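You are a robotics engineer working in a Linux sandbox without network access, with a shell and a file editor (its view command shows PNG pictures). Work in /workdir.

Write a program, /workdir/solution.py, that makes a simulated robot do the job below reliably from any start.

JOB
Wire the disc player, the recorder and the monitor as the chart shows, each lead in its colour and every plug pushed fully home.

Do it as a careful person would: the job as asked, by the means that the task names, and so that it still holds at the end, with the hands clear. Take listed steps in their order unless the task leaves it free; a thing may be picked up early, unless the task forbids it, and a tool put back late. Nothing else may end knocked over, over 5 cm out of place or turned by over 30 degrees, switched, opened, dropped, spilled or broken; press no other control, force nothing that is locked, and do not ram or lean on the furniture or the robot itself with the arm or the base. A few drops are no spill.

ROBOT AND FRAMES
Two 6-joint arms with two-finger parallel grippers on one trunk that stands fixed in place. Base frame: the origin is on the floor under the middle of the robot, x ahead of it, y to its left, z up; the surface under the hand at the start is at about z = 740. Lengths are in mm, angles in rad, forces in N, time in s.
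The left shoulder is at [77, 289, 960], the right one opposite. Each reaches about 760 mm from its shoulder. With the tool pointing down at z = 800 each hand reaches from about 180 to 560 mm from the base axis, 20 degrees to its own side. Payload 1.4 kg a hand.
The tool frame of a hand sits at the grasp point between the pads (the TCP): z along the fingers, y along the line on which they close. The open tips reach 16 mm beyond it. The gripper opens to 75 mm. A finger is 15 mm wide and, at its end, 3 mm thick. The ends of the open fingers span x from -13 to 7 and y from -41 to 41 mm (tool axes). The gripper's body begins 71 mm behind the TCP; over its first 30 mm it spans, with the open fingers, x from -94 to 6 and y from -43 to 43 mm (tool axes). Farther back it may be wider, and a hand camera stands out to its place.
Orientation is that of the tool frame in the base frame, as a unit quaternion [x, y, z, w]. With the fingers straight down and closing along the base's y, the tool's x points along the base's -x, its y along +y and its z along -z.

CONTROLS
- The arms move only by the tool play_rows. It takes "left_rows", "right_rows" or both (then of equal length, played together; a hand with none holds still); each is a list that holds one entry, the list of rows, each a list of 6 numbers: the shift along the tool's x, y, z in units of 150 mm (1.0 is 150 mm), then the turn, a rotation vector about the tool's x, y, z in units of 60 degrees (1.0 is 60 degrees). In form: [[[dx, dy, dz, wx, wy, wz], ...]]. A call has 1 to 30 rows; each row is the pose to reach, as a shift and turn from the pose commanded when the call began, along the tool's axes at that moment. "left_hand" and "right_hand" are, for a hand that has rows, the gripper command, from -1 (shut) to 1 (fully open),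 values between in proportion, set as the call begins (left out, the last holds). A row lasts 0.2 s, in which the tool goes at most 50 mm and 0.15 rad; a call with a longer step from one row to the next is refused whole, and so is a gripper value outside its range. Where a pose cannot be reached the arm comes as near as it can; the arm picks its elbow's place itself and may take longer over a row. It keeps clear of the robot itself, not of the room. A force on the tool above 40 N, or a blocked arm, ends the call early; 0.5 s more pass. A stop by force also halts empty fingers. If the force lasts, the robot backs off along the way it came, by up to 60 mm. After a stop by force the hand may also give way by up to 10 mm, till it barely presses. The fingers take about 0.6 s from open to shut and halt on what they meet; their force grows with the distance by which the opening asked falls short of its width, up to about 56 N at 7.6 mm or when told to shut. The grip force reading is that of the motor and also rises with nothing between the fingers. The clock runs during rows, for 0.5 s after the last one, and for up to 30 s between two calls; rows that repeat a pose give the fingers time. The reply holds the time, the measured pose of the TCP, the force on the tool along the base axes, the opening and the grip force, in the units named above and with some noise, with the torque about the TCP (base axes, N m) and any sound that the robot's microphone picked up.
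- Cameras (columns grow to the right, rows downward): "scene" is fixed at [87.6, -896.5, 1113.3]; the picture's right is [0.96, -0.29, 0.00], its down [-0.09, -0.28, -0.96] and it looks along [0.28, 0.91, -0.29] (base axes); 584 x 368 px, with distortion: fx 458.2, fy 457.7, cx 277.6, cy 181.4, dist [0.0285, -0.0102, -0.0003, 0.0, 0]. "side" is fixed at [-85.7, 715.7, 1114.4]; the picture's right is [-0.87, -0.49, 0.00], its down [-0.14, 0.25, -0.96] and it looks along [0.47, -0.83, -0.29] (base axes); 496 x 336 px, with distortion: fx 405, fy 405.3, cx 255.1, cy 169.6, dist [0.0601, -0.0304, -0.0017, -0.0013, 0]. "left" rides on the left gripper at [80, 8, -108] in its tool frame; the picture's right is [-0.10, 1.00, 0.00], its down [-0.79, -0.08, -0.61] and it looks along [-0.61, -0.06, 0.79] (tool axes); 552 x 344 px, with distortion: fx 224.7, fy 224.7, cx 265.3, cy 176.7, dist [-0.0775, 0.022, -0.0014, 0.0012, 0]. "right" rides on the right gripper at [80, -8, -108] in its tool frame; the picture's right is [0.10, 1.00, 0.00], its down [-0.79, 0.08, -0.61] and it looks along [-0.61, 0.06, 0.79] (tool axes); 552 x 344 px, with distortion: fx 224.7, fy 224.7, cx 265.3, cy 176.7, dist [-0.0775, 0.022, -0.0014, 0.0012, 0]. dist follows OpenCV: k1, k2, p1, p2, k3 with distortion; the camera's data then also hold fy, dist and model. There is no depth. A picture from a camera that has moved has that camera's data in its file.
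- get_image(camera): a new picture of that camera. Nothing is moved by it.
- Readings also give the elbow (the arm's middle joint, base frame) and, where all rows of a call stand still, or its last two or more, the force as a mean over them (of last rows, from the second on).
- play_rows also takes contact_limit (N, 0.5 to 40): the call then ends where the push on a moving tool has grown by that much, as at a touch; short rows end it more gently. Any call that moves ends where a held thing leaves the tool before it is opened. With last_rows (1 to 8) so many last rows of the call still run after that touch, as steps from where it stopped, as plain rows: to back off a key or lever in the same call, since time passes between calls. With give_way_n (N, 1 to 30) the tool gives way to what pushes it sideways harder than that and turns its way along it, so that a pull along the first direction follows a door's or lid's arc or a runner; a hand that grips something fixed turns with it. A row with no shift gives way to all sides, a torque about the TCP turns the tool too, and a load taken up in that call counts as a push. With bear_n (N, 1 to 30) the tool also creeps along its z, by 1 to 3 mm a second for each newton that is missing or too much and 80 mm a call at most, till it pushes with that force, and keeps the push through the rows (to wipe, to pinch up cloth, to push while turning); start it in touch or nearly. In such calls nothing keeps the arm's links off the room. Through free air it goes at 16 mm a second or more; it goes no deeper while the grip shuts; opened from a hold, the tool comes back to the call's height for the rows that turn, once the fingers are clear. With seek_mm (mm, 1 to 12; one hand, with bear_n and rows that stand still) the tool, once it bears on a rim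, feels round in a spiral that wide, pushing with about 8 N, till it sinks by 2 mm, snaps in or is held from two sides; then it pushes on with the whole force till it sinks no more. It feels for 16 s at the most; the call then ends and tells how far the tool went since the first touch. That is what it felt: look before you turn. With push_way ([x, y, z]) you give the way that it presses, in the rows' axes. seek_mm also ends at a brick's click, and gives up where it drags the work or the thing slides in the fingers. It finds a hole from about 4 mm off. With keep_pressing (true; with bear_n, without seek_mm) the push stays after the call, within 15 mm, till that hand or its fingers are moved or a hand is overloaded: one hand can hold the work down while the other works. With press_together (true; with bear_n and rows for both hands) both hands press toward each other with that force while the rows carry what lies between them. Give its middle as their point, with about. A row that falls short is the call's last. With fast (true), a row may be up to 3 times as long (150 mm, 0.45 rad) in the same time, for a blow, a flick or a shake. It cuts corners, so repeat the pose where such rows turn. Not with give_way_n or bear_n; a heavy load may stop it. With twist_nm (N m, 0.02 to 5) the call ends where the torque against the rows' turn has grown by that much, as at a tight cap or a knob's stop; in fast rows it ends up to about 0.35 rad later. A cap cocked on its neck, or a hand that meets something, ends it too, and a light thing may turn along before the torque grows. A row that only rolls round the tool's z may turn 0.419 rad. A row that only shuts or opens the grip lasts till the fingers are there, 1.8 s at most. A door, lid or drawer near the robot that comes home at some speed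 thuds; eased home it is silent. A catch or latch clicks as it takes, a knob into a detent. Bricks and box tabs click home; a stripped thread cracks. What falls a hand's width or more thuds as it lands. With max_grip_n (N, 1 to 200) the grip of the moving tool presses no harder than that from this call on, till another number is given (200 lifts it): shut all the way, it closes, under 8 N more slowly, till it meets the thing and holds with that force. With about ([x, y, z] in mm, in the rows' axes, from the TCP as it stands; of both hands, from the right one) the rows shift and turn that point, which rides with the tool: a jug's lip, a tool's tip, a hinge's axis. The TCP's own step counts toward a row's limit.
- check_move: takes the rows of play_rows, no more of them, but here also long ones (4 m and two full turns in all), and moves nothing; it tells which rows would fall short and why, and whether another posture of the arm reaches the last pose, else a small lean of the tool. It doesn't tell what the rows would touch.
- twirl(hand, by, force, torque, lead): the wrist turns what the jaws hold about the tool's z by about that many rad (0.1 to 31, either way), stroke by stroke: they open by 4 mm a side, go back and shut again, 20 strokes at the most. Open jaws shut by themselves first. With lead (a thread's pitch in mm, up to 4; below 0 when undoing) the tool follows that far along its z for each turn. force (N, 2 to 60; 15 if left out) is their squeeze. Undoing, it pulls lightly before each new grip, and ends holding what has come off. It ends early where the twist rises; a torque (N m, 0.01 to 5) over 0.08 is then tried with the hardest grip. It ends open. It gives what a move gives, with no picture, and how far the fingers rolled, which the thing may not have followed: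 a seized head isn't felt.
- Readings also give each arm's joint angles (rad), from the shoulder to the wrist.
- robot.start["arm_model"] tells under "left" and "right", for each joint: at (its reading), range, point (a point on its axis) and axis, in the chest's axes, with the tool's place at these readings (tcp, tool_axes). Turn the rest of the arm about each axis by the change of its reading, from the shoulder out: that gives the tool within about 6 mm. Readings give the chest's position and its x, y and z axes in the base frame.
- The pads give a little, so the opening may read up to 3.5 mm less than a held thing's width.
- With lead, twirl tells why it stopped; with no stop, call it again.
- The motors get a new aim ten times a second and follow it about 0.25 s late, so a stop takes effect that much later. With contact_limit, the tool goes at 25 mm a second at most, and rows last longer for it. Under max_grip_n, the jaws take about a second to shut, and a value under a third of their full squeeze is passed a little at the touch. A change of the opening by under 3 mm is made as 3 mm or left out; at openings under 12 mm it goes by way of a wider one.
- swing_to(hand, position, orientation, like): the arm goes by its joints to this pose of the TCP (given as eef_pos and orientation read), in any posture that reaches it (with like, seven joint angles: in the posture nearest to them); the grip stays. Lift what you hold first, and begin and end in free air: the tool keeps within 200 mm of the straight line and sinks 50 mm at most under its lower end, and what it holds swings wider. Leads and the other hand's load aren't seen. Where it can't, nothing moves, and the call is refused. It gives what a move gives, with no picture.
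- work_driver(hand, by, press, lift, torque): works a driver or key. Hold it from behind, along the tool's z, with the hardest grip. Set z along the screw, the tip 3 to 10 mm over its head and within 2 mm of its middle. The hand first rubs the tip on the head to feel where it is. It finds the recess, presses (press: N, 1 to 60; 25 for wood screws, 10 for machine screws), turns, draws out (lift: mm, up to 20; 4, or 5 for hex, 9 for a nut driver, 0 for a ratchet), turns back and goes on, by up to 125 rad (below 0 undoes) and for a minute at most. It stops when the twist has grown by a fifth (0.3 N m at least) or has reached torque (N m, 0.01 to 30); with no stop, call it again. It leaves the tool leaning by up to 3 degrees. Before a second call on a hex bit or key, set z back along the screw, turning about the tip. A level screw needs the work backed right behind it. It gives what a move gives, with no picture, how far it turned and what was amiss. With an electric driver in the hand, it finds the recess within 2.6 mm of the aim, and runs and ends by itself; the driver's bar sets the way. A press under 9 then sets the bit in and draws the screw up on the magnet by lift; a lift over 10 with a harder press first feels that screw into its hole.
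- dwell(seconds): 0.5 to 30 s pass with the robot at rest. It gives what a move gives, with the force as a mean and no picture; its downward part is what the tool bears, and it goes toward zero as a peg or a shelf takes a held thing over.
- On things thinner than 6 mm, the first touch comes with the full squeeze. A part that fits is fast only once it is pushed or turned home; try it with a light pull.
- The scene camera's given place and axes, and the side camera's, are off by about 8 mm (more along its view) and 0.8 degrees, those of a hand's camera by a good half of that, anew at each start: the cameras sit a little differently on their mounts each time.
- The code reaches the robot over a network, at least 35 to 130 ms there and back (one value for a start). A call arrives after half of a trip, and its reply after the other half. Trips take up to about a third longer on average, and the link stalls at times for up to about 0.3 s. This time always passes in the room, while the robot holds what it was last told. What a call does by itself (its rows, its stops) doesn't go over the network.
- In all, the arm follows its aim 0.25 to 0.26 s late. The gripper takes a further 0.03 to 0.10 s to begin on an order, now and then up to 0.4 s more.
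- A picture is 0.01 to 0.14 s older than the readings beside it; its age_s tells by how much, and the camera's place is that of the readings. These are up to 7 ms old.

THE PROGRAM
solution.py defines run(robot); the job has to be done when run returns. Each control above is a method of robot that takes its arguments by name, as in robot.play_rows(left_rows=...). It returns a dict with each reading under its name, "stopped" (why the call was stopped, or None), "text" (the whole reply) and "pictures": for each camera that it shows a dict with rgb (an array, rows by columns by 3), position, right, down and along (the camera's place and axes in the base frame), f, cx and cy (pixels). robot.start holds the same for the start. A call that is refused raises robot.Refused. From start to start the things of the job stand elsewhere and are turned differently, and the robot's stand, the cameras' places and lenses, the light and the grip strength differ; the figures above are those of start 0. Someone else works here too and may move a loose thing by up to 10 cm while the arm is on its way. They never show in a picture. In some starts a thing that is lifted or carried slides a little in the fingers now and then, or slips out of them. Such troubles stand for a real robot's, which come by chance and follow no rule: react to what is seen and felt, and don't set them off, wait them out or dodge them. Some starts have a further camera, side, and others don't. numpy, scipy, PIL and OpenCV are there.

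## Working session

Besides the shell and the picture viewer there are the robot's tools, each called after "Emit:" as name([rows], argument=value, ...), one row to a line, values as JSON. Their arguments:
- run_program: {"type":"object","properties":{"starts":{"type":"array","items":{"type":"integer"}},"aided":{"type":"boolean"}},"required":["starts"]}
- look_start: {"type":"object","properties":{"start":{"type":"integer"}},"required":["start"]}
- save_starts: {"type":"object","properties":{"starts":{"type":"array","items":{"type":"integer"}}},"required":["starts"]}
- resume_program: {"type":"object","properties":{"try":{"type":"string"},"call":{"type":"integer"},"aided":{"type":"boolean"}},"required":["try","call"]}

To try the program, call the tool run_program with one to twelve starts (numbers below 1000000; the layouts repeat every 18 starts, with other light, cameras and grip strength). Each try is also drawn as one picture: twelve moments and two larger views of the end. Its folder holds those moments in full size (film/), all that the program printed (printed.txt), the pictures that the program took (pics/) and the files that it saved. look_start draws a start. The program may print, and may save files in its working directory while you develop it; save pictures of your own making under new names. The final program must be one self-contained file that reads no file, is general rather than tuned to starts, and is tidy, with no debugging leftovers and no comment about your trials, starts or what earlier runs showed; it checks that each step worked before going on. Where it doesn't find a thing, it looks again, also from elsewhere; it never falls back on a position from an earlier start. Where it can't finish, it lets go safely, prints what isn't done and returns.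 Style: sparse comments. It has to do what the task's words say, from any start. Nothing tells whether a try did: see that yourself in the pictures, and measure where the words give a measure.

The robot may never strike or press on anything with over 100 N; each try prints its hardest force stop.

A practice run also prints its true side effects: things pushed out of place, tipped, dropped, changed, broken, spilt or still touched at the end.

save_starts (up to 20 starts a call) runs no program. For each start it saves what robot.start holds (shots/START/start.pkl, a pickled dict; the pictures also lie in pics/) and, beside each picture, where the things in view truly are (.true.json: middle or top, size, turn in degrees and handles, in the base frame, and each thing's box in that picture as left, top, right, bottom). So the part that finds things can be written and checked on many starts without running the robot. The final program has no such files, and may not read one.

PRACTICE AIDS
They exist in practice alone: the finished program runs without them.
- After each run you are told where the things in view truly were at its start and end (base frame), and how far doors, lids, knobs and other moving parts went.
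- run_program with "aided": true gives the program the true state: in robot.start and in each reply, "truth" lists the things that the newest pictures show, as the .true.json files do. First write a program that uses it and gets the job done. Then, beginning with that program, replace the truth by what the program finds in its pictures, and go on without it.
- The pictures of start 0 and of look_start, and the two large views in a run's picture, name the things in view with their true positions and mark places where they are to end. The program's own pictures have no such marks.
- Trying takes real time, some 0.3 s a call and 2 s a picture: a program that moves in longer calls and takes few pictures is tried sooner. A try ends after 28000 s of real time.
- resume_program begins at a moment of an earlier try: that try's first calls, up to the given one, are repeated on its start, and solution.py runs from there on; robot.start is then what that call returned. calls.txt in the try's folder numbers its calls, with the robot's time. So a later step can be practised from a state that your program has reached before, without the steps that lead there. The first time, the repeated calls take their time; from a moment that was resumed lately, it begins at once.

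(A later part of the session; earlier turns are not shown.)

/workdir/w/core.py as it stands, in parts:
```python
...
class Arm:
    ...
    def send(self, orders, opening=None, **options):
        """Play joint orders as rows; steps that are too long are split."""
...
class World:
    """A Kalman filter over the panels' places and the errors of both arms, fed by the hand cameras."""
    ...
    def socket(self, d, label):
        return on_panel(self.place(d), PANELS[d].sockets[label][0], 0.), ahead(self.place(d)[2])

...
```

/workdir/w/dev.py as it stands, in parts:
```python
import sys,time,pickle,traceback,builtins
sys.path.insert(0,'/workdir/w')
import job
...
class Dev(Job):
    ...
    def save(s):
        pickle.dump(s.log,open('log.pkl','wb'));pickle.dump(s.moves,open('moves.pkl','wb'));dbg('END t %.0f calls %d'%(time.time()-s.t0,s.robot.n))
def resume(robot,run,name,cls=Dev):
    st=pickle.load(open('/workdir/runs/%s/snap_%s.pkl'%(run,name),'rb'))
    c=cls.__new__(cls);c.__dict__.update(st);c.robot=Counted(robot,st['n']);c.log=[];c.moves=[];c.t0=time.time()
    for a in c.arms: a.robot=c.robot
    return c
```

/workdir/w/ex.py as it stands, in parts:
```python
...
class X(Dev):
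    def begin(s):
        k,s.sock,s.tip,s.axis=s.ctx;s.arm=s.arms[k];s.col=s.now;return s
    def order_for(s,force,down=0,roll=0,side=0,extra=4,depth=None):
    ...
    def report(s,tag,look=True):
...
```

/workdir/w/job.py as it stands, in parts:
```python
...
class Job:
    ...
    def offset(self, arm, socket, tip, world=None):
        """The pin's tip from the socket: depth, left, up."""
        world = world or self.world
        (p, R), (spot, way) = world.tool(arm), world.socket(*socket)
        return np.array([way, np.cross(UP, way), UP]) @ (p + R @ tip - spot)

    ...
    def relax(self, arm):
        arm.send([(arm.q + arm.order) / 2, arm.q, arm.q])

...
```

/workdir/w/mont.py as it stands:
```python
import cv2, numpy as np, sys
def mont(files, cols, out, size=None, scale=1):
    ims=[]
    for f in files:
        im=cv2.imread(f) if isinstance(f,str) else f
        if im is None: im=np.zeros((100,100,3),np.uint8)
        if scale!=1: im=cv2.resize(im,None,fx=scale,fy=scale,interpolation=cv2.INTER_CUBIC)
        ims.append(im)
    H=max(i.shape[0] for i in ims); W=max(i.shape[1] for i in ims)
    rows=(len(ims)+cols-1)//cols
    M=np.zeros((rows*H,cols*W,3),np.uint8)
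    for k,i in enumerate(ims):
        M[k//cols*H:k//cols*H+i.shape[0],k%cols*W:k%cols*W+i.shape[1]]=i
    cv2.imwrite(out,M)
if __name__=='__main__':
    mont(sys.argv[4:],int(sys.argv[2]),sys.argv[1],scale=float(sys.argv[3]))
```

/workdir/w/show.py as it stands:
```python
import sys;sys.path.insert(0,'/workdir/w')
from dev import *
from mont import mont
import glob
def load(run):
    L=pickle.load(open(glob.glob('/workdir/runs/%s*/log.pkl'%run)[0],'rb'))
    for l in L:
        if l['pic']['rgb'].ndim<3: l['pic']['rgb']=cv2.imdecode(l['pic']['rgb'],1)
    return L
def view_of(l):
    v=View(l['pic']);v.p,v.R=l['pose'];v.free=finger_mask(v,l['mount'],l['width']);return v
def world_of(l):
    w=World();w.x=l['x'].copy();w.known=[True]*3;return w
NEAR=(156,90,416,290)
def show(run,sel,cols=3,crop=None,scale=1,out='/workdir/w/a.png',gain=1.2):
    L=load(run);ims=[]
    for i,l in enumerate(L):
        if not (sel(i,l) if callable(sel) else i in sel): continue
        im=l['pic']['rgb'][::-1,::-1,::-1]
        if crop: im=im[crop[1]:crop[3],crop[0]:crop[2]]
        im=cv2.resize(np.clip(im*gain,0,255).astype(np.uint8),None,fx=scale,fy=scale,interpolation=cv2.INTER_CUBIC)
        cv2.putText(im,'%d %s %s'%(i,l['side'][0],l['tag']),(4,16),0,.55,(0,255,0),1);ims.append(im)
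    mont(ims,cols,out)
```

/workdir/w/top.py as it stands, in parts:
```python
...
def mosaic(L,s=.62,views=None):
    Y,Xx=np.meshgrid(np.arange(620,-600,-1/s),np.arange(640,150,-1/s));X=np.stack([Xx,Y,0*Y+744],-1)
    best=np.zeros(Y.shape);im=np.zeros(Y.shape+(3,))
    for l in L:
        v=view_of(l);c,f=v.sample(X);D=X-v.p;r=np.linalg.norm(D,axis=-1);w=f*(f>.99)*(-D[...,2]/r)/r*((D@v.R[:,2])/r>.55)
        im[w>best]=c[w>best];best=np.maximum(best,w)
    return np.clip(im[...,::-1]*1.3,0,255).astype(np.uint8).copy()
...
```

Emit:
resume_program(try="014_start2", call=47, aided=true)

```text
start 2: the program ran to its end; ended at 113 s after 20 calls; force stops 0; side effects: av red lead2 a is still touched; picture: runs/015_start2/film.png
truly, at the start (base frame, mm): yellow lead middle [369.0, 351.0, 743.0]; yellow plug middle [453.0, 426.0, 746.0], turned -69.0 degrees; yellow plug middle [482.0, 352.0, 746.0], turned -69.0 degrees; white lead middle [389.0, 83.0, 743.0]; white plug middle [495.0, 107.0, 746.0], turned -99.0 degrees; white plug middle [483.0, 28.0, 746.0], turned -99.0 degrees; red lead middle [365.0, 194.0, 743.0]; red plug middle [471.0, 228.0, 746.0], turned -93.0 degrees; red plug middle [467.0, 148.0, 746.0], turned -93.0 degrees; black lead middle [316.0, 94.0, 744.0]; black plug middle [423.0, 90.0, 747.0], turned -112.0 degrees; black plug middle [391.0, 17.0, 746.0], turned -114.0 degrees; yellow lead middle [379.0, -245.0, 743.0]; yellow plug middle [467.0, -175.0, 746.0], turned -73.0 degrees; yellow plug middle [491.0, -251.0, 746.0], turned -73.0 degrees; white lead middle [243.0, -94.0, 742.0]
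truly, at the end (base frame, mm): yellow lead middle [369.0, 351.0, 743.0]; yellow plug middle [453.0, 426.0, 746.0], turned -69.0 degrees; yellow plug middle [482.0, 352.0, 746.0], turned -69.0 degrees; white lead middle [389.0, 83.0, 743.0]; white plug middle [495.0, 107.0, 746.0], turned -99.0 degrees; white plug middle [483.0, 28.0, 746.0], turned -99.0 degrees; red lead middle [405.0, 235.0, 754.0]; red plug middle [533.0, 260.0, 784.0], turned -90.0 degrees; red plug middle [469.0, 147.0, 747.0], turned -111.0 degrees; black lead middle [316.0, 94.0, 744.0]; black plug middle [423.0, 90.0, 747.0], turned -112.0 degrees; black plug middle [391.0, 17.0, 746.0], turned -114.0 degrees; yellow lead middle [379.0, -245.0, 743.0]; yellow plug middle [467.0, -175.0, 746.0], turned -73.0 degrees; yellow plug middle [491.0, -251.0, 746.0], turned -73.0 degrees; white lead middle [243.0, -94.0, 742.0]
[[ 378.   -16.7 -364.9]
 [ -16.7  146.9   27.1]
 [-364.9   27.1  530.1]]
8 felt [9.4 0.5 1.4] F [-14.5, 0.9, 0.9]   
10 felt [11.   0.4  1.8] F [-16.5, 0.4, 0.6]   
12 felt [11.4  0.   2. ] F [-17.0, 0.0, 1.3]   seen [ 8.5 -0.1 -0.1] truth [531.0, 260.0, 785.0] yaw 0.0 tilt 90 z [778.0, 792.0]
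(12, 4) felt [11.8  0.5  1.2] F [-18.6, -0.7, 4.5]   seen [ 9.  -0.1 -0.2] truth [531.0, 260.0, 785.0] yaw 0.0 tilt 90 z [778.0, 792.0]
(12, 8) felt [10.6  0.6 -0.9] F [-15.4, -0.1, 8.1]   seen [ 9.2 -0.1 -0.3] truth [531.0, 260.0, 785.0] yaw 0.0 tilt 91 z [778.0, 791.0]
(14, 8) felt [12.3  0.7  0.8] F [-18.7, 0.1, 8.4]   seen [ 9.2 -0.1 -0.6] truth [531.0, 260.0, 785.0] yaw 0.0 tilt 91 z [778.0, 791.0]
(16, 8) felt [12.7  0.7  0.9] F [-20.3, -0.6, 8.7]   seen [ 9.3 -0.1 -0.7] truth [531.0, 260.0, 785.0] yaw 0.0 tilt 91 z [777.0, 792.0]
(18, 8) felt [13.3  0.6  0.6] F [-22.4, -0.7, 8.3]   seen [ 9.7 -0.1 -0.8] truth [532.0, 260.0, 784.0] yaw 0.0 tilt 91 z [777.0, 792.0]
(20, 8) felt [13.5  0.5  0.7] F [-21.4, -0.6, 8.5]   seen [ 9.9 -0.1 -0.9] truth [532.0, 260.0, 784.0] yaw 0.0 tilt 91 z [777.0, 792.0]
(22, 8) felt [15.7  0.4  2. ] F [-20.7, 0.3, 7.6]   seen [10.5 -0.1 -0.9] truth [533.0, 260.0, 784.0] yaw 0.0 tilt 92 z [777.0, 792.0]
relaxed felt [11.4  0.5 -0. ] F [-2.7, -0.5, 3.0]   seen [10.5 -0.1 -1. ] truth [533.0, 260.0, 784.0] yaw 0.0 tilt 92 z [777.0, 792.0]
```

```bash
cd /workdir; cat > solution.py <<'E'
import sys
sys.path.insert(0,'/workdir/w')
from ex import *
def run(robot):
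    c=resume(robot,'014_start2','stall',X).begin();a=c.arm
    for F,D in ((8,0),(10,0),(12,0),(14,2),(16,4),(18,6),(20,8),(22,10),(24,12),(26,14),(28,16),(30,18)):
        a.send([c.order_for(F,D,depth=8 if F>12 else None)]*2);c.report((F,D),F>12)
        if 'snap' in a.reply['text'] or a.reply['stopped'] or c.offset(a,c.sock,c.tip)[0]>22: break
    c.relax(a);c.report('relaxed');c.save()
E
```

```text
(no output)
```

Emit:
resume_program(try="014_start2", call=47, aided=true)

```text
start 2: the program ran to its end; ended at 108 s after 11 calls; force stops 0; side effects: av red lead2 a is still touched; picture: runs/016_start2/film.png
truly, at the start (base frame, mm): yellow lead middle [369.0, 351.0, 743.0]; yellow plug middle [453.0, 426.0, 746.0], turned -69.0 degrees; yellow plug middle [482.0, 352.0, 746.0], turned -69.0 degrees; white lead middle [389.0, 83.0, 743.0]; white plug middle [495.0, 107.0, 746.0], turned -99.0 degrees; white plug middle [483.0, 28.0, 746.0], turned -99.0 degrees; red lead middle [365.0, 194.0, 743.0]; red plug middle [471.0, 228.0, 746.0], turned -93.0 degrees; red plug middle [467.0, 148.0, 746.0], turned -93.0 degrees; black lead middle [316.0, 94.0, 744.0]; black plug middle [423.0, 90.0, 747.0], turned -112.0 degrees; black plug middle [391.0, 17.0, 746.0], turned -114.0 degrees; yellow lead middle [379.0, -245.0, 743.0]; yellow plug middle [467.0, -175.0, 746.0], turned -73.0 degrees; yellow plug middle [491.0, -251.0, 746.0], turned -73.0 degrees; white lead middle [243.0, -94.0, 742.0]
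truly, at the end (base frame, mm): yellow lead middle [369.0, 351.0, 743.0]; yellow plug middle [453.0, 426.0, 746.0], turned -69.0 degrees; yellow plug middle [482.0, 352.0, 746.0], turned -69.0 degrees; white lead middle [389.0, 83.0, 743.0]; white plug middle [495.0, 107.0, 746.0], turned -99.0 degrees; white plug middle [483.0, 28.0, 746.0], turned -99.0 degrees; red lead middle [408.0, 236.0, 754.0]; red plug middle [536.0, 260.0, 785.0], turned -90.0 degrees; red plug middle [470.0, 146.0, 747.0], turned -112.0 degrees; black lead middle [316.0, 94.0, 744.0]; black plug middle [423.0, 90.0, 747.0], turned -112.0 degrees; black plug middle [391.0, 17.0, 746.0], turned -114.0 degrees; yellow lead middle [379.0, -245.0, 743.0]; yellow plug middle [467.0, -175.0, 746.0], turned -73.0 degrees; yellow plug middle [491.0, -251.0, 746.0], turned -73.0 degrees; white lead middle [243.0, -94.0, 742.0]
(8, 0) felt [9.4 0.5 1.4] F [-13.4, 0.4, 0.8]   
(10, 0) felt [11.   0.4  1.8] F [-16.3, 0.7, 0.4]   
(12, 0) felt [11.4  0.   2. ] F [-17.4, -0.1, 0.7]   
(14, 2) felt [13.   0.7  2.1] F [-19.6, 0.3, 2.9]   seen [ 9.4 -0.1 -0.1] truth [532.0, 260.0, 785.0] yaw 0.0 tilt 91 z [778.0, 792.0]
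(16, 4) felt [14.3  0.5  1.8] F [-21.0, 0.6, 4.3]   seen [11.  -0.1 -0.1] truth [533.0, 260.0, 785.0] yaw 0.0 tilt 91 z [778.0, 792.0]
(18, 6) felt [17.7  0.3  2.2] F [-22.7, -0.7, 5.9] SNAP  seen [13.7 -0.1 -0. ] truth [536.0, 260.0, 785.0] yaw 0.0 tilt 91 z [777.0, 792.0]
relaxed felt [14.   0.4  0.4] F [-0.5, 0.3, 2.1]   seen [13.6 -0.2 -0.1] truth [536.0, 260.0, 785.0] yaw 0.0 tilt 91 z [777.0, 792.0]
```

```bash
cd /workdir; cat > solution.py <<'E'
import sys
sys.path.insert(0,'/workdir/w')
from ex import *
def run(robot):
    c=resume(robot,'014_start2','stall',X).begin();a=c.arm
    for F in (8,10,12,14,16):
        D=F/4
        a.send([c.order_for(F,D,roll=r,depth=6) for r in (0,.1,.2,.1,0,-.1,-.2,-.1,0,.1,.2,.1,0,-.1,-.2,-.1,0,0)]);c.report((F,D))
        if 'snap' in a.reply['text'] or a.reply['stopped'] or c.offset(a,c.sock,c.tip)[0]>22: break
    c.relax(a);c.report('relaxed');c.save()
E
```

```text
(no output)
```

Emit:
resume_program(try="014_start2", call=47, aided=true)

```text
start 2: the program ran to its end; ended at 120 s after 10 calls; force stops 0; side effects: av red lead2 a is still touched; picture: runs/017_start2/film.png
truly, at the start (base frame, mm): yellow lead middle [369.0, 351.0, 743.0]; yellow plug middle [453.0, 426.0, 746.0], turned -69.0 degrees; yellow plug middle [482.0, 352.0, 746.0], turned -69.0 degrees; white lead middle [389.0, 83.0, 743.0]; white plug middle [495.0, 107.0, 746.0], turned -99.0 degrees; white plug middle [483.0, 28.0, 746.0], turned -99.0 degrees; red lead middle [365.0, 194.0, 743.0]; red plug middle [471.0, 228.0, 746.0], turned -93.0 degrees; red plug middle [467.0, 148.0, 746.0], turned -93.0 degrees; black lead middle [316.0, 94.0, 744.0]; black plug middle [423.0, 90.0, 747.0], turned -112.0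 degrees; black plug middle [391.0, 17.0, 746.0], turned -114.0 degrees; yellow lead middle [379.0, -245.0, 743.0]; yellow plug middle [467.0, -175.0, 746.0], turned -73.0 degrees; yellow plug middle [491.0, -251.0, 746.0], turned -73.0 degrees; white lead middle [243.0, -94.0, 742.0]
truly, at the end (base frame, mm): yellow lead middle [369.0, 351.0, 743.0]; yellow plug middle [453.0, 426.0, 746.0], turned -69.0 degrees; yellow plug middle [482.0, 352.0, 746.0], turned -69.0 degrees; white lead middle [389.0, 83.0, 743.0]; white plug middle [495.0, 107.0, 746.0], turned -99.0 degrees; white plug middle [483.0, 28.0, 746.0], turned -99.0 degrees; red lead middle [407.0, 236.0, 754.0]; red plug middle [535.0, 260.0, 784.0], turned -90.0 degrees; red plug middle [469.0, 147.0, 747.0], turned -112.0 degrees; black lead middle [316.0, 94.0, 744.0]; black plug middle [423.0, 90.0, 747.0], turned -112.0 degrees; black plug middle [391.0, 17.0, 746.0], turned -114.0 degrees; yellow lead middle [379.0, -245.0, 743.0]; yellow plug middle [467.0, -175.0, 746.0], turned -73.0 degrees; yellow plug middle [491.0, -251.0, 746.0], turned -73.0 degrees; white lead middle [243.0, -94.0, 742.0]
(8, 2.0) felt [11.7 -2.1 -0.8] F [-10.0, 0.6, 6.7]   seen [ 9.8 -0.3 -2.2] truth [532.0, 260.0, 784.0] yaw 0.0 tilt 93 z [776.0, 792.0]
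(10, 2.5) felt [13.2 -1.3  0. ] F [-10.6, 0.6, 6.2]   seen [10.5 -0.3 -1.9] truth [532.0, 260.0, 784.0] yaw 0.0 tilt 93 z [776.0, 792.0]
(12, 3.0) felt [14.7 -0.5  0.5] F [-12.9, 0.1, 6.9]   seen [11.4 -0.2 -1.5] truth [533.0, 260.0, 784.0] yaw 0.0 tilt 92 z [776.0, 792.0]
(14, 3.5) felt [16.5 -0.6  1.2] F [-14.8, 0.8, 6.9] SNAP  seen [13.  -0.2 -1.2] truth [535.0, 260.0, 784.0] yaw 0.0 tilt 92 z [776.0, 792.0]
relaxed felt [13.7 -0.2 -0.1] F [-1.7, -0.7, 1.3]   seen [13.  -0.2 -1.2] truth [535.0, 260.0, 784.0] yaw 0.0 tilt 92 z [777.0, 792.0]
```

```bash
cd /workdir; cat > solution.py <<'E'
import sys
sys.path.insert(0,'/workdir/w')
from ex import *
def run(robot):
    c=resume(robot,'014_start2','stall',X).begin();a=c.arm
    for F in (8,10,12,14,16,18,20,22,24,26):
        D=F/4
        a.send([c.order_for(F,D,roll=r,depth=6) for r in (0,.1,.2,.1,0,-.1,-.2,-.1,0,.1,.2,.1,0,-.1,-.2,-.1,0,0)]);c.report((F,D),F>14)
        if a.reply['stopped'] or c.offset(a,c.sock,c.tip)[0]>24: break
    c.relax(a);c.report('relaxed');c.save()
E
```

```text
(no output)
```

Emit:
resume_program(try="014_start2", call=47, aided=true)

```text
start 2: the program ran to its end; ended at 132 s after 12 calls; force stops 0; side effects: av red lead2 a is still touched; picture: runs/018_start2/film.png
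truly, at the start (base frame, mm): yellow lead middle [369.0, 351.0, 743.0]; yellow plug middle [453.0, 426.0, 746.0], turned -69.0 degrees; yellow plug middle [482.0, 352.0, 746.0], turned -69.0 degrees; white lead middle [389.0, 83.0, 743.0]; white plug middle [495.0, 107.0, 746.0], turned -99.0 degrees; white plug middle [483.0, 28.0, 746.0], turned -99.0 degrees; red lead middle [365.0, 194.0, 743.0]; red plug middle [471.0, 228.0, 746.0], turned -93.0 degrees; red plug middle [467.0, 148.0, 746.0], turned -93.0 degrees; black lead middle [316.0, 94.0, 744.0]; black plug middle [423.0, 90.0, 747.0], turned -112.0 degrees; black plug middle [391.0, 17.0, 746.0], turned -114.0 degrees; yellow lead middle [379.0, -245.0, 743.0]; yellow plug middle [467.0, -175.0, 746.0], turned -73.0 degrees; yellow plug middle [491.0, -251.0, 746.0], turned -73.0 degrees; white lead middle [243.0, -94.0, 742.0]
truly, at the end (base frame, mm): yellow lead middle [369.0, 351.0, 743.0]; yellow plug middle [453.0, 426.0, 746.0], turned -69.0 degrees; yellow plug middle [482.0, 352.0, 746.0], turned -69.0 degrees; white lead middle [389.0, 83.0, 743.0]; white plug middle [495.0, 107.0, 746.0], turned -99.0 degrees; white plug middle [483.0, 28.0, 746.0], turned -99.0 degrees; red lead middle [412.0, 237.0, 753.0]; red plug middle [542.0, 256.0, 784.0], turned -90.0 degrees; red plug middle [470.0, 146.0, 747.0], turned -114.0 degrees; black lead middle [316.0, 94.0, 744.0]; black plug middle [423.0, 90.0, 747.0], turned -112.0 degrees; black plug middle [391.0, 17.0, 746.0], turned -114.0 degrees; yellow lead middle [379.0, -245.0, 743.0]; yellow plug middle [467.0, -175.0, 746.0], turned -73.0 degrees; yellow plug middle [491.0, -251.0, 746.0], turned -73.0 degrees; white lead middle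 [243.0, -94.0, 742.0]
(8, 2.0) felt [11.7 -2.1 -0.8] F [-10.0, 0.6, 6.7]   
(10, 2.5) felt [13.2 -0.5  0. ] F [-11.2, 0.9, 5.9]   
(12, 3.0) felt [14.2 -0.5  0.3] F [-13.2, 0.4, 6.1]   
(14, 3.5) felt [16.5 -0.1  1.3] F [-17.0, 0.6, 6.3] SNAP  
(16, 4.0) felt [18.1  0.   1.9] F [-16.2, 1.1, 7.6]   seen [14.  -0.3 -1. ] truth [536.0, 260.0, 784.0] yaw 0.0 tilt 92 z [777.0, 792.0]
(18, 4.5) felt [18.5 -0.   1. ] F [-18.1, 1.2, 6.6]   seen [14.1 -0.4 -1.1] truth [536.0, 260.0, 784.0] yaw 0.0 tilt 92 z [777.0, 792.0]
(20, 5.0) felt [24.8 -1.   2.7] F [-16.9, -0.4, 5.8]   seen [14.1 -0.5 -0.3] truth [542.0, 256.0, 784.0] yaw 0.0 tilt 92 z [776.0, 792.0]
relaxed felt [20.5 -0.8 -0.5] F [-1.1, -0.4, 3.3]   seen [14.2 -0.5 -0.3] truth [542.0, 256.0, 784.0] yaw 0.0 tilt 92 z [776.0, 792.0]
```

```bash
cd /workdir; cat > solution.py <<'E'
import sys
sys.path.insert(0,'/workdir/w')
from ex import *
def run(robot):
    c=resume(robot,'014_start2','stall',X).begin();a=c.arm
    for F,D in ((8,0),(10,0),(12,0),(14,2),(16,4),(18,6),(20,8),(22,10),(24,12),(26,14),(28,16),(30,18)):
        a.send([c.order_for(F,D,depth=8 if F>12 else None)]*2);c.report((F,D),F>18)
        if a.reply['stopped'] or c.offset(a,c.sock,c.tip)[0]>27: break
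    c.relax(a);c.report('relaxed');c.save()
E
```

```text
(no output)
```

Emit:
resume_program(try="014_start2", call=47, aided=true)

```text
start 2: the program ran to its end; ended at 115 s after 20 calls; force stops 0; side effects: av red lead2 a is still touched; picture: runs/019_start2/film.png
truly, at the start (base frame, mm): yellow lead middle [369.0, 351.0, 743.0]; yellow plug middle [453.0, 426.0, 746.0], turned -69.0 degrees; yellow plug middle [482.0, 352.0, 746.0], turned -69.0 degrees; white lead middle [389.0, 83.0, 743.0]; white plug middle [495.0, 107.0, 746.0], turned -99.0 degrees; white plug middle [483.0, 28.0, 746.0], turned -99.0 degrees; red lead middle [365.0, 194.0, 743.0]; red plug middle [471.0, 228.0, 746.0], turned -93.0 degrees; red plug middle [467.0, 148.0, 746.0], turned -93.0 degrees; black lead middle [316.0, 94.0, 744.0]; black plug middle [423.0, 90.0, 747.0], turned -112.0 degrees; black plug middle [391.0, 17.0, 746.0], turned -114.0 degrees; yellow lead middle [379.0, -245.0, 743.0]; yellow plug middle [467.0, -175.0, 746.0], turned -73.0 degrees; yellow plug middle [491.0, -251.0, 746.0], turned -73.0 degrees; white lead middle [243.0, -94.0, 742.0]
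truly, at the end (base frame, mm): yellow lead middle [369.0, 351.0, 743.0]; yellow plug middle [453.0, 426.0, 746.0], turned -69.0 degrees; yellow plug middle [482.0, 352.0, 746.0], turned -69.0 degrees; white lead middle [389.0, 83.0, 743.0]; white plug middle [495.0, 107.0, 746.0], turned -99.0 degrees; white plug middle [483.0, 28.0, 746.0], turned -99.0 degrees; red lead middle [408.0, 236.0, 754.0]; red plug middle [536.0, 260.0, 784.0], turned -90.0 degrees; red plug middle [470.0, 146.0, 747.0], turned -112.0 degrees; black lead middle [316.0, 94.0, 744.0]; black plug middle [423.0, 90.0, 747.0], turned -112.0 degrees; black plug middle [391.0, 17.0, 746.0], turned -114.0 degrees; yellow lead middle [379.0, -245.0, 743.0]; yellow plug middle [467.0, -175.0, 746.0], turned -73.0 degrees; yellow plug middle [491.0, -251.0, 746.0], turned -73.0 degrees; white lead middle [243.0, -94.0, 742.0]
(8, 0) felt [9.4 0.5 1.4] F [-13.4, 0.4, 0.8]   
(10, 0) felt [11.   0.4  1.8] F [-16.3, 0.7, 0.4]   
(12, 0) felt [11.4  0.   2. ] F [-17.4, -0.1, 0.7]   
(14, 2) felt [13.   0.7  2.1] F [-19.6, 0.3, 2.9]   
(16, 4) felt [14.2  0.5  1.8] F [-21.1, -0.2, 4.3]   
(18, 6) felt [17.7  0.2  2.2] F [-23.3, 0.1, 5.8] SNAP  
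(20, 8) felt [17.4  0.2  1.2] F [-23.4, 0.0, 7.8]   seen [13.7 -0.1 -0. ] truth [536.0, 260.0, 785.0] yaw 0.0 tilt 91 z [777.0, 792.0]
(22, 10) felt [17.9  1.2  1.5] F [-25.7, 0.4, 11.0]   seen [13.7 -0.1 -0.1] truth [536.0, 260.0, 785.0] yaw 0.0 tilt 91 z [777.0, 792.0]
(24, 12) felt [17.7  1.2  1. ] F [-26.9, -0.1, 12.2]   seen [13.7 -0.1 -0.1] truth [536.0, 260.0, 784.0] yaw 0.0 tilt 91 z [777.0, 792.0]
(26, 14) felt [19.   1.2  1.9] F [-26.7, 0.0, 13.3]   seen [13.7 -0.1 -0.1] truth [536.0, 260.0, 784.0] yaw 0.0 tilt 91 z [777.0, 792.0]
(28, 16) felt [18.7  1.2  0.9] F [-29.6, -0.5, 16.2]   seen [13.7 -0.1 -0.2] truth [536.0, 260.0, 784.0] yaw 0.0 tilt 91 z [777.0, 792.0]
(30, 18) felt [18.9  1.3  1. ] F [-29.7, -0.8, 17.9]   seen [13.8 -0.1 -0.3] truth [536.0, 260.0, 784.0] yaw 0.0 tilt 92 z [777.0, 792.0]
relaxed felt [14.9  1.   0.4] F [1.6, -0.1, 3.0]   seen [13.7 -0.2 -0.5] truth [536.0, 260.0, 784.0] yaw 0.0 tilt 92 z [777.0, 792.0]
```

```bash
cd /workdir; for r in 012_start0 013_start1 013_start2 013_start3 013_start4; do echo $r; grep -E "RESULT|heard" runs/$r/dbg.txt | sed 's/.*TEXT \([0-9]*\).*heard: \(.*\)/  <\1 \2>/' | cut -c1-110 | tr '\n' ' ' | sed 's/slid [-0-9.]*/&\n/g'; echo; done; cat w/top.py w/t3.py
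```

```text
012_start0
  <105 snap']>   <198 snap']>   <313 snap', 'stops so far: 1, the hardest at 40 N']>   <407 snap', 'stops so far: 1, the hardest at 40 N']>   <457 snap', 'stops so far: 1, the hardest at 40 N']>   <503 snap', 'stops so far: 1, the hardest at 40 N']> 
013_start1
  <51 snap']> [55 #22] RESULT (0, 'RIGHT OUT') heard force 10.5 stall 9.0 end [14.8  0.   0.3] slid -0.0
   <82 snap']> [86 #33] RESULT (1, 'RIGHT IN') heard force 10.5 stall 7.6 end [13.   0.1  0.5] slid -0.7
   <118 snap']> [120 #46] RESULT (1, 'AUDIO OUT') silent force 9.0 stall 9.2 end [14.7 -0.1  0.1] slid -0.4
   <151 snap']> [155 #58] RESULT (2, 'AUDIO IN') heard force 13.5 stall 11.1 end [17.5  0.3 -0.9] slid 0.3
 [182 #68] RESULT (0, 'LEFT OUT') silent force 6.0 stall -25.8 end [-26.3 -48.2  -3.6] slid -0.6
   <213 snap']> [217 #79] RESULT (1, 'LEFT IN') heard force 16.5 stall 8.6 end [15.5  0.   0.2] slid -0.1
   <247 snap']> [251 #90] RESULT (0, 'VIDEO OUT') heard force 15.0 stall 8.0 end [14.   0.2  0.5] slid -0.3
   <281 snap']> [285 #101] RESULT (1, 'VIDEO IN') heard force 15.0 stall 8.6 end [15.4  0.   0.2] slid -1.1
   <316 snap']> [320 #112] RESULT (2, 'ANT IN') heard force 15.0 stall 2.4 end [ 8.9  0.3 -0.4] slid -0.4
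   <350 snap']> [354 #123] RESULT (1, 'ANT OUT') heard force 15.0 stall 4.3 end [10.1  0.4  0.2] slid -0.4
   <386 snap']> [390 #134] RESULT (1, 'VIDEO OUT') heard force 18.0 stall 5.1 end [11.9 -0.1  0.2] slid -0.6
   <420 snap']> [424 #145] RESULT (2, 'VIDEO IN') heard force 15.0 stall 10.2 end [17.2  0.6  0.8] slid 1.0
 
013_start2
[58 #21] RESULT (0, 'RIGHT OUT') silent force 16.5 stall 5.6 end [31.1 -9.1  1.7] slid 3.6
   <87 snap']> [89 #32] RESULT (1, 'RIGHT IN') silent force 10.5 stall 8.0 end [13.7 -0.   0.2] slid 0.0
 [116 #42] RESULT (1, 'AUDIO OUT') silent force 6.0 stall 1.4 end [ 1.4 -0.2  0.4] slid -0.1
   <146 snap']> [148 #53] RESULT (2, 'AUDIO IN') silent force 12.0 stall 8.7 end [15.   0.4 -0.4] slid 0.5
   <328 snap']> [332 #114] RESULT (2, 'ANT IN') heard force 18.0 stall -0.8 end [7.6 0.1 3.3] slid -0.8
   <366 snap']> [368 #125] RESULT (1, 'ANT OUT') silent force 18.0 stall 3.7 end [ 38.8 -11.3   2.5] slid 7.7
   <401 snap']> [405 #138] RESULT (2, 'VIDEO IN') heard force 15.0 stall 10.0 end [16.5  0.3  3.4] slid 0.4
 [448 #150] RESULT (1, 'VIDEO OUT') silent force 25.5 stall 21.8 end [38.1 -8.6 14.9] slid -7.9
 
013_start3
  <51 snap']> [55 #21] RESULT (1, 'RIGHT IN') heard force 12.0 stall 7.7 end [13.1 -0.1  0.7] slid -1.3
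   <82 snap']> [86 #32] RESULT (0, 'RIGHT OUT') heard force 10.5 stall 9.6 end [14.8 -0.1  0.6] slid 0.2
   <122 snap']> [126 #44] RESULT (1, 'AUDIO OUT') heard force 19.5 stall 7.5 end [14.2 -0.2  0.1] slid -0.5
 [157 #56] RESULT (2, 'AUDIO IN') silent force 7.5 stall 7.2 end [11.3  0.3 -0.9] slid 0.7
 [183 #66] RESULT (0, 'LEFT OUT') silent force 6.0 stall -0.9 end [ -4.  -67.4   8.8] slid -1.6
 [209 #76] RESULT (1, 'LEFT IN') silent force 6.0 stall -18.7 end [-20.3   4.3 -10.2] slid -1.4
 [235 #86] RESULT (1, 'VIDEO IN') silent force 6.0 stall 1.3 end [-1.2 31.3 -2.6] slid -1.8
   <239 thud']> [261 #96] RESULT (0, 'VIDEO OUT') silent force 6.0 stall -39.6 end [-41.7   0.2  -9.5] slid -2.2
 [295 #107] RESULT (2, 'ANT IN') silent force 15.0 stall 2.5 end [ 8.5  0.3 -0.1] slid 1.0
 [324 #118] RESULT (1, 'ANT OUT') silent force 7.5 stall 48.7 end [108.1 -21.2  17.8] slid -0.8
 [350 #128] RESULT (1, 'VIDEO OUT') silent force 6.0 stall -55.4 end [-57.5   2.5 -12.8] slid -1.9
 [376 #138] RESULT (2, 'VIDEO IN') silent force 6.0 stall -1.6 end [-8.6 -0.4 -1.6] slid -1.1
 
013_start4
[60 #23] RESULT (0, 'RIGHT OUT') silent force 16.5 stall 6.5 end [ 50.1 -10.4   3.9] slid 8.4
   <88 snap']> [92 #34] RESULT (1, 'RIGHT IN') heard force 12.0 stall 7.7 end [14.1  0.   0.4] slid -1.0
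   <126 snap']> [130 #46] RESULT (1, 'AUDIO OUT') heard force 15.0 stall 7.2 end [13.5  0.   0.1] slid -0.5
   <160 snap']> [164 #57] RESULT (2, 'AUDIO IN') heard force 13.5 stall 5.7 end [11.8  0.3 -0.2] slid 0.3
 [199 #68] RESULT (0, 'LEFT OUT') silent force 15.0 stall 33.4 end [61.5 -9.6 11.4] slid -3.7
 [239 #79] RESULT (1, 'LEFT IN') silent force 25.5 stall 9.2 end [9.7 0.1 1.8] slid -3.9
   <268 snap']> [272 #91] RESULT (1, 'VIDEO IN') heard force 12.0 stall 8.3 end [13.6  0.2  0.1] slid -0.5
 [307 #102] RESULT (0, 'VIDEO OUT') silent force 16.5 stall 55.0 end [88.1 -8.8 14.1] slid -4.5
   <392 snap']> [396 #129] RESULT (2, 'ANT IN') heard force 16.5 stall -1.1 end [ 6.2  0.1 -0.5] slid -1.2
   <431 snap']> [435 #142] RESULT (1, 'ANT OUT') heard force 18.0 stall -1.6 end [6.3 0.1 0.1] slid -1.3
   <467 snap']> [471 #154] RESULT (1, 'VIDEO OUT') heard force 16.5 stall 3.2 end [12.2 -0.3  0.5] slid -0.4
   <503 snap']> [507 #165] RESULT (2, 'VIDEO IN') heard force 18.0 stall 6.5 end [12.7  1.2  0.4] slid 0.7
 
import sys;sys.path.insert(0,'/workdir/w')
from plugs import *
from ortho import *
import glob
def logs(k): return pickle.load(open(glob.glob('/workdir/runs/0[01][90]_start%d/log.pkl'%k)[0],'rb'))
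def mosaic(L,s=.62,views=None):
    Y,Xx=np.meshgrid(np.arange(620,-600,-1/s),np.arange(640,150,-1/s));X=np.stack([Xx,Y,0*Y+744],-1)
    best=np.zeros(Y.shape);im=np.zeros(Y.shape+(3,))
    for l in L:
        v=view_of(l);c,f=v.sample(X);D=X-v.p;r=np.linalg.norm(D,axis=-1);w=f*(f>.99)*(-D[...,2]/r)/r*((D@v.R[:,2])/r>.55)
        im[w>best]=c[w>best];best=np.maximum(best,w)
    return np.clip(im[...,::-1]*1.3,0,255).astype(np.uint8).copy()
if __name__=='__main__':
  for n,ks in enumerate((range(0,10),range(10,18))):
    out=[]
    for k in ks:
        L=logs(k);im=mosaic([L[i] for i in(2,3,6,7)],.72);w=World();w.x=L[-1]['x']
        for d in range(3):
            for lab,(u,col) in PANELS[d].sockets.items():
                p=w.socket(d,lab)[0];cv2.circle(im,(int((620-p[1])*.72),int((640-p[0])*.72)),5,INK[col][::-1],-1)
        cv2.putText(im,str(k),(5,20),0,.7,(0,255,0),2);out.append(im)
    mont(out,2,'/workdir/w/%s.png'%'ab'[n])
import sys;sys.path.insert(0,'/workdir/w')
from top import *
from multiprocessing import Pool
np.set_printoptions(precision=1,suppress=True,linewidth=200)
def one(k):
    L=logs(k);T={}
    for l in L:
        for t in l['truth']:
            if 'plug' in t['name']: T[tuple(t['centre'])]=t
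    rows=[]
    for i,l in enumerate(L):
        w=World();w.x=l['x'].copy();w.x[:9]=np.where(np.repeat([abs(l['x'][0]-520)+abs(l['x'][2])>1e-9,True,abs(l['x'][6]-520)>1e-9],3),l['x'][:9],L[-1]['x'][:9]);v=view_of(l)
        for f in lying_plugs(v,w):
            best=None
            for t in T.values():
                if t['name']!=f[0]+' plug': continue
                yaw=np.radians(t['yaw']+90)
                if np.cos(yaw)<0: yaw+=np.pi
                c=np.array(t['centre'])-ahead(yaw)*(TIP[f[0]]-(26 if f[0]=='black' else 28))
                if best is None or np.linalg.norm(c-f[1])<np.linalg.norm(best[0]): best=(f[1]-c,(np.degrees(f[2]-yaw)+180)%360-180)
            rows.append((k,i,f[0],f[1],*best,f[3],f[4],np.linalg.norm(f[1]-v.p),v.p[2]-746))
    return rows,len(T)
if __name__=='__main__':
    R=Pool(2).map(one,range(18));pickle.dump(R,open('/workdir/w/det.pkl','wb'))
    for k,(rows,n) in enumerate(R):
        s='%d truth %d '%(k,n)
        for i in range(8):
            g=[r[4] for r in rows if r[1]==i and np.linalg.norm(r[4])<40]
            s+=' %d:%s'%(len(g),np.median(g,0)[:2].round() if g else '')
        print(s)
        for r in rows:
            if np.linalg.norm(r[4])>=40 and not(r[2]=='white' and n<12 and r[3][1]<40 and r[7]>.8): print('     FP',r[1:4],'q %.2f s %.2f r %.0f h %.0f'%r[6:])
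    A=[r for rows,n in R for r in rows if np.linalg.norm(r[4])<40]
    for lo,hi in((0,1.5),(1.5,2),(2,2.5),(2.5,3),(3,4.1)):
        e=np.array([r[5] for r in A if lo<=r[8]/r[9]<hi]);f=abs(e)>90
        print(lo,hi,len(e),'flips',f.sum(),'rms',e[~f].std(),'max',abs(e[~f]).max())
    for r in A:
        if abs(r[5])>25 and r[8]/r[9]<2.5: print(r[:3],r[3],r[4],'%.0f q %.2f s %.2f r %.0f h %.0f'%r[5:])
```

```bash
cd /workdir; grep -vE "push|SNAP" runs/013_start3/dbg.txt | sed -n 45,110p | cut -c1-200
```

```text
[135 #48] seen [<white 424 -277 -28° w0.49>]
[137 #49] seen [<white 425 -277 -28° w0.41>]
[140 #50] held [-1.6  0.  12.8] 11.7
[144 #52] offset [-25.   -2.3   1.1]
[146 #53] offset [-10.1  -0.7  -0.8]
[152 #54]     seen [ 7.2  0.3 -0.6] slid 0.3
[154 #55]     seen [10.6  0.3 -0.6] slid 0.7
[157 #56] RESULT (2, 'AUDIO IN') silent force 7.5 stall 7.2 end [11.3  0.3 -0.9] slid 0.7
[160 #57] ==== lead white ((0, 'LEFT OUT'), (1, 'LEFT IN')) t 316
[162 #58] refind [<white 408 -31 -9° w0.69>, <white 420 49 -6° w0.38>, <white 386 -224 58° w0.14>, <white 492 -174 165° w0.08>, <white 476 -433 -180° w0.06>] [1 0]
[162 #58] next <white 420 49 -6° w2.05> (0, 'LEFT OUT') left True
[164 #59] seen [<white 419 49 -9° w0.17>]
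[166 #60] seen [<white 433 46 -13° w0.29>]
[169 #61] held [-0.6  0.  12.2] 12.0
[170 #61]    move left [423.2 235.7 833.9] err [ 26.  -61.9  -4.1]
[171 #62]    look plug_in left 0 jump [ 0.6 -0.   0.1]
[172 #62]    move left [466.3 232.8 795.5] err [ -1.  -54.   11.1]
[173 #63]    look plug_in left 0 jump [-0.2  0.3 -0.6]
[173 #63] offset [-22.8 -59.7  11.8]
[174 #63]    move left [482.3 231.7 795.5] err [-14.1 -51.8   2.2]
[175 #64]    look plug_in left 0 jump [ 0.2 -0.1  0.2]
[175 #64] offset [-20.  -58.8   2.1]
[176 #64]    move left [487.3 231.4 795.5] err [-14.4 -51.6   2. ]
[181 #65]    look seen_offset left 0 jump [-0.4  0.1 -0.3]
[181 #65]     seen [ -0.9 -61.2   8.5] slid -1.6
[183 #66]    look plug_in left 0 jump [-0.4  0.1 -0. ]
[183 #66] RESULT (0, 'LEFT OUT') silent force 6.0 stall -0.9 end [ -4.  -67.4   8.8] slid -1.6
[186 #67]    look wire left 0 jump [-0.2  0.3 -0.3]
[188 #68] refind [<white 403 5 -53° w0.68>, <white 489 167 -2° w0.28>, <white 431 -147 -90° w0.14>, <white 440 -179 -77° w0.13>, <white 443 -267 -90° w0.10>] [0]
[188 #68] next <white 403 5 -53° w1.92> (1, 'LEFT IN') left True
[190 #69]    look take left 0 jump [-0.5 -0.3 -0.4]
[190 #69] seen [<white 404 5 -53° w0.67>]
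[192 #70]    look take left 0 jump [ 0.7 -0.2  0.2]
[192 #70] seen [<white 405 7 -53° w0.28>]
[195 #71]    look take left 0 jump [0.2 0.1 0.4]
[195 #71] held [-0.7  0.  12.3] 11.7
[197 #72]    look plug_in left 0 jump [ 0.7 -0.3  0.1]
[199 #73]    look plug_in left 0 jump [-0.4 -0.2 -0. ]
[199 #73] offset [-24.3  -0.3   1.8]
[200 #73]    move left [466.4  61.5 795.5] err [-10.9   3.9  -5.3]
[201 #74]    look plug_in left 0 jump [ 0.4 -0.5  0.3]
[201 #74] offset [-20.2   2.9  -6.6]
[202 #74]    move left [471.4  61.2 795.5] err [-14.8   4.   -6. ]
[207 #75]    look seen_offset left 0 jump [-0.5  0.4 -0.7]
[207 #75]     seen [-18.7   3.2  -9.8] slid -1.4
[209 #76]    look plug_in left 0 jump [ 0.  -0.1 -0.1]
[209 #76] RESULT (1, 'LEFT IN') silent force 6.0 stall -18.7 end [-20.3   4.3 -10.2] slid -1.4
[212 #77]    look wire left 0 jump [-0.3  0.4 -0.5]
[212 #77] ==== lead yellow ((0, 'VIDEO OUT'), (1, 'VIDEO IN')) t 473
[214 #78]    look sight left 0 jump [-0.3 -0.  -0.5]
[214 #78] refind [<yellow 456 319 -13° w0.32>, <yellow 439 242 -11° w0.22>] [0 1 2 3]
[214 #78] next <yellow 439 242 -11° w1.44> (1, 'VIDEO IN') left True
[216 #79]    look take left 0 jump [-0.5 -0.2 -0.5]
[216 #79] seen [<yellow 439 242 -12° w0.49>]
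[218 #80]    look take left 0 jump [0.  0.2 0.1]
[218 #80] seen [<yellow 438 242 -12° w0.44>]
[221 #81]    look take left 0 jump [0.3 0.3 0.3]
[221 #81] held [-0.1  0.  12. ] 12.0
[222 #81]    move left [410.  104.5 833.7] err [11.9 33.5 -2.8]
[223 #82]    look plug_in left 0 jump [-0.4  0.   0. ]
[224 #82]    move left [453.2 102.3 795.5] err [-0.9 23.5 -0.2]
[225 #83]    look plug_in left 0 jump [ 0.2 -0.1  0.3]
[225 #83] offset [-27.2  25.6  -0.6]
[226 #83]    move left [469.2 101.4 795.5] err [-9.5 21.5 -3.7]
[227 #84]    look plug_in left 0 jump [-0.3  0.3 -0.3]
[227 #84] offset [-20.3  23.1  -4.9]
```

```bash
cd /workdir/w; python -c "
from show import *
show('013_start3',[58,59,60,61,62,63,68,71,74],3,crop=(60,20,500,330),scale=1,gain=1.3)"
```

```text
(no output)
```

View /workdir/w/a.png

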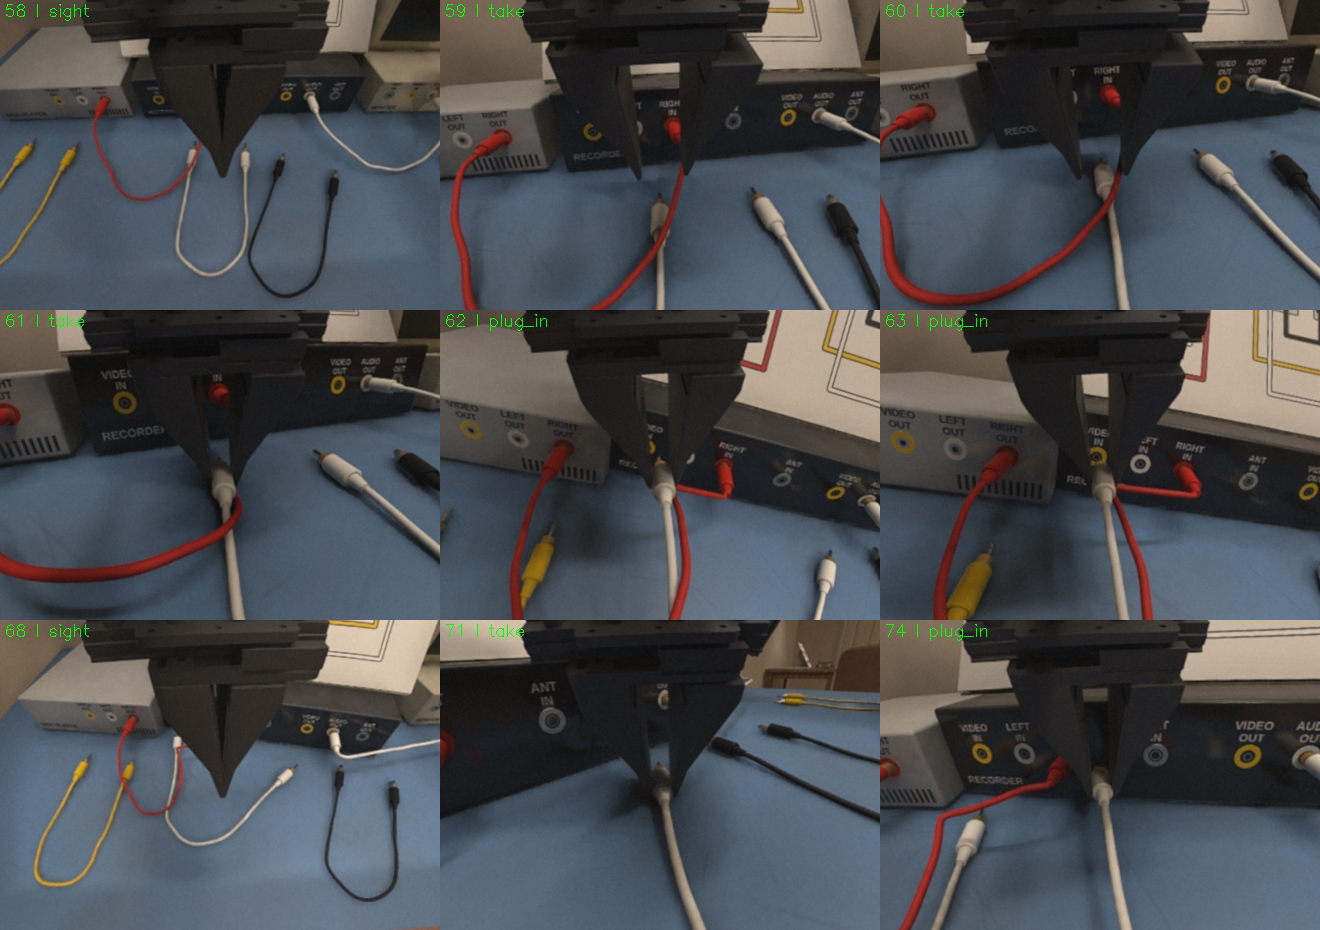

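```bash
cd /workdir/w; cat ortho.py lib.py mont.py | head -80; python top.py 2>&1 | tail -5
```

```text
import sys;sys.path.insert(0,'/workdir/w')
from core import *
import pickle
from mont import mont
def view_of(l):
    v=View(l['pic']);v.p,v.R=l['pose'];v.free=finger_mask(v,l['mount'],l['width']);return v
def patch(v,c,yaw,z,L=45,W=16,s=8):
    a=ahead(yaw);b=np.cross(UP,a)
    U,V=np.meshgrid(np.arange(-L,L,1/s),np.arange(W,-W,-1/s))
    X=np.array([c[0],c[1],z])+U[...,None]*a+V[...,None]*b
    im=cv2.remap(v.rgb,v.pixels(X).astype(np.float32),None,cv2.INTER_CUBIC)
    im=np.clip(im*1.3,0,255).astype(np.uint8)[...,::-1].copy()
    for u in range(-40,41,10):
        cv2.line(im,(int((u+L)*s),0),(int((u+L)*s),12),(0,255,0),1);cv2.putText(im,str(u),(int((u+L)*s)-8,26),0,.4,(0,255,0))
    return im
if __name__=='__main__':
    L=pickle.load(open('/workdir/runs/005_start0/log.pkl','rb'))
    T=[t for t in L[0]['truth'] if 'plug' in t['name']]
    out=[]
    for i,k in((7,0),(7,1),(6,5),(5,2),(13,3),(13,6),(13,7),(5,7),(2,0),(2,1),(4,6),(4,2)):
        out.append(patch(view_of(L[i]),T[k]['centre'],np.radians(T[k]['yaw']+90),746.5))
    mont(out,2,'/workdir/w/a.png')
    v=view_of(L[1]);U,V=np.meshgrid(np.arange(-40,340,.25),np.arange(50,-50,-.25))
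    x=L[-1]['x'];im=v.sample(on_panel((*x[3:6],x[9]),U,V))[0]
    v=view_of(L[3]);im2=v.sample(on_panel((*L[3]['x'][3:6],L[3]['x'][9]),U,V))[0]
    v=view_of(L[12]);im3=v.sample(on_panel((*L[12]['x'][3:6],L[12]['x'][9]),U,V))[0]
    cv2.imwrite('/workdir/w/b.png',np.vstack([im,im2,im3])[...,::-1]*1.6)
import sys, time, pickle
sys.path.insert(0,'/workdir/w')
from kin import *
np.set_printoptions(precision=2,suppress=True,linewidth=200)
def pose(yaw, pitch, roll=0):
    return Rot.from_euler('ZYX', [yaw,-pitch,roll], degrees=True).as_matrix() @ np.diag([-1., 1., -1.])
class Arm:
    def __init__(s,robot,h,log,start=None):
        s.r=robot;s.h=h;s.k=Kin(start or robot.start,h);s.last=robot.start;s.log=log
        s.sync()
    @property
    def q(s): return np.array(s.last[s.h+'_joint angles'])[J]
    def cur(s): return np.array(s.last[s.h+'_eef_pos'],float),Rot.from_quat(s.last[s.h+'_orientation']).as_matrix()
    def sync(s): s.p,s.R=s.k.fk(s.q)
    def qc(s): return s.k.ik(s.p,s.R,s.q)
    def play(s,poses,grip=None,**kw):
        rows=[list(map(float,np.r_[s.R.T@(p-s.p)/150,logm(s.R.T@R)/(np.pi/3)])) for p,R in poses]
        a={s.h+'_rows':[rows]}
        if grip is not None:a[s.h+'_hand']=grip
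        s.last=s.r.play_rows(**a,**kw)
        s.p,s.R=poses[-1]
        s.log.append(('move',s.h,dict(qc=s.qc(),q=s.q,last=s.last,kw=kw)))
        return s.last
    def line(s,p,R,step=35.,hold=0):
        p=np.array(p,float);w=logm(s.R.T@R)
        n=int(max(1,np.ceil(np.linalg.norm(p-s.p)/step),np.ceil(np.linalg.norm(w)/.12*35/step)))
        P=[(s.p+(p-s.p)*t,s.R@expm(w*t)) for t in np.arange(1,n+1)/n]
        return P+P[-1:]*hold
    def move(s,p,R,grip=None,step=35.,hold=1,**kw):
        return s.play(s.line(p,R,step,hold),grip,**kw)
    def look(s,c=None,tag=''):
        r=s.r.get_image(camera=c or s.h)
        s.log.append(('look',c or s.h,dict(pic=r['pictures'][c or s.h],q=s.q,qc=s.qc(),last=s.last,truth=r.get('truth'),tag=tag)))
        return r['pictures'][c or s.h]
import cv2, numpy as np, sys
def mont(files, cols, out, size=None, scale=1):
    ims=[]
    for f in files:
        im=cv2.imread(f) if isinstance(f,str) else f
        if im is None: im=np.zeros((100,100,3),np.uint8)
        if scale!=1: im=cv2.resize(im,None,fx=scale,fy=scale,interpolation=cv2.INTER_CUBIC)
        ims.append(im)
    H=max(i.shape[0] for i in ims); W=max(i.shape[1] for i in ims)
    rows=(len(ims)+cols-1)//cols
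    M=np.zeros((rows*H,cols*W,3),np.uint8)
    for k,i in enumerate(ims):
        M[k//cols*H:k//cols*H+i.shape[0],k%cols*W:k%cols*W+i.shape[1]]=i
    cv2.imwrite(out,M)
if __name__=='__main__':
    mont(sys.argv[4:],int(sys.argv[2]),sys.argv[1],scale=float(sys.argv[3]))
Traceback (most recent call last):
  File "/workdir/w/top.py", line 17, in <module>
    L=logs(k);im=mosaic([L[i] for i in(2,3,6,7)],.72);w=World();w.x=L[-1]['x']
                         ~^^^
IndexError: list index out of range
```

```bash
cd /workdir/w; python - <<'E'
from top import *
for n,ks in enumerate((range(0,10),range(10,18))):
    out=[]
    for k in ks:
        f=glob.glob('/workdir/runs/010_start%d/log.pkl'%k) or glob.glob('/workdir/runs/009_start%d/log.pkl'%k)
        L=pickle.load(open(f[0],'rb'))
        im=mosaic([L[i] for i in(2,3,6,7) if i<len(L)],.66);w=World();w.x=L[-1]['x']
        for d in range(3):
            for lab,(u,col) in PANELS[d].sockets.items():
                p=w.socket(d,lab)[0];cv2.circle(im,(int((620-p[1])*.66),int((640-p[0])*.66)),5,INK[col][::-1],-1)
        cv2.putText(im,str(k),(5,20),0,.7,(0,255,0),2);out.append(im[20:300,20:-20])
    mont(out,2,'/workdir/w/%s.png'%'ab'[n])
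E
```

```text
(no output)
```

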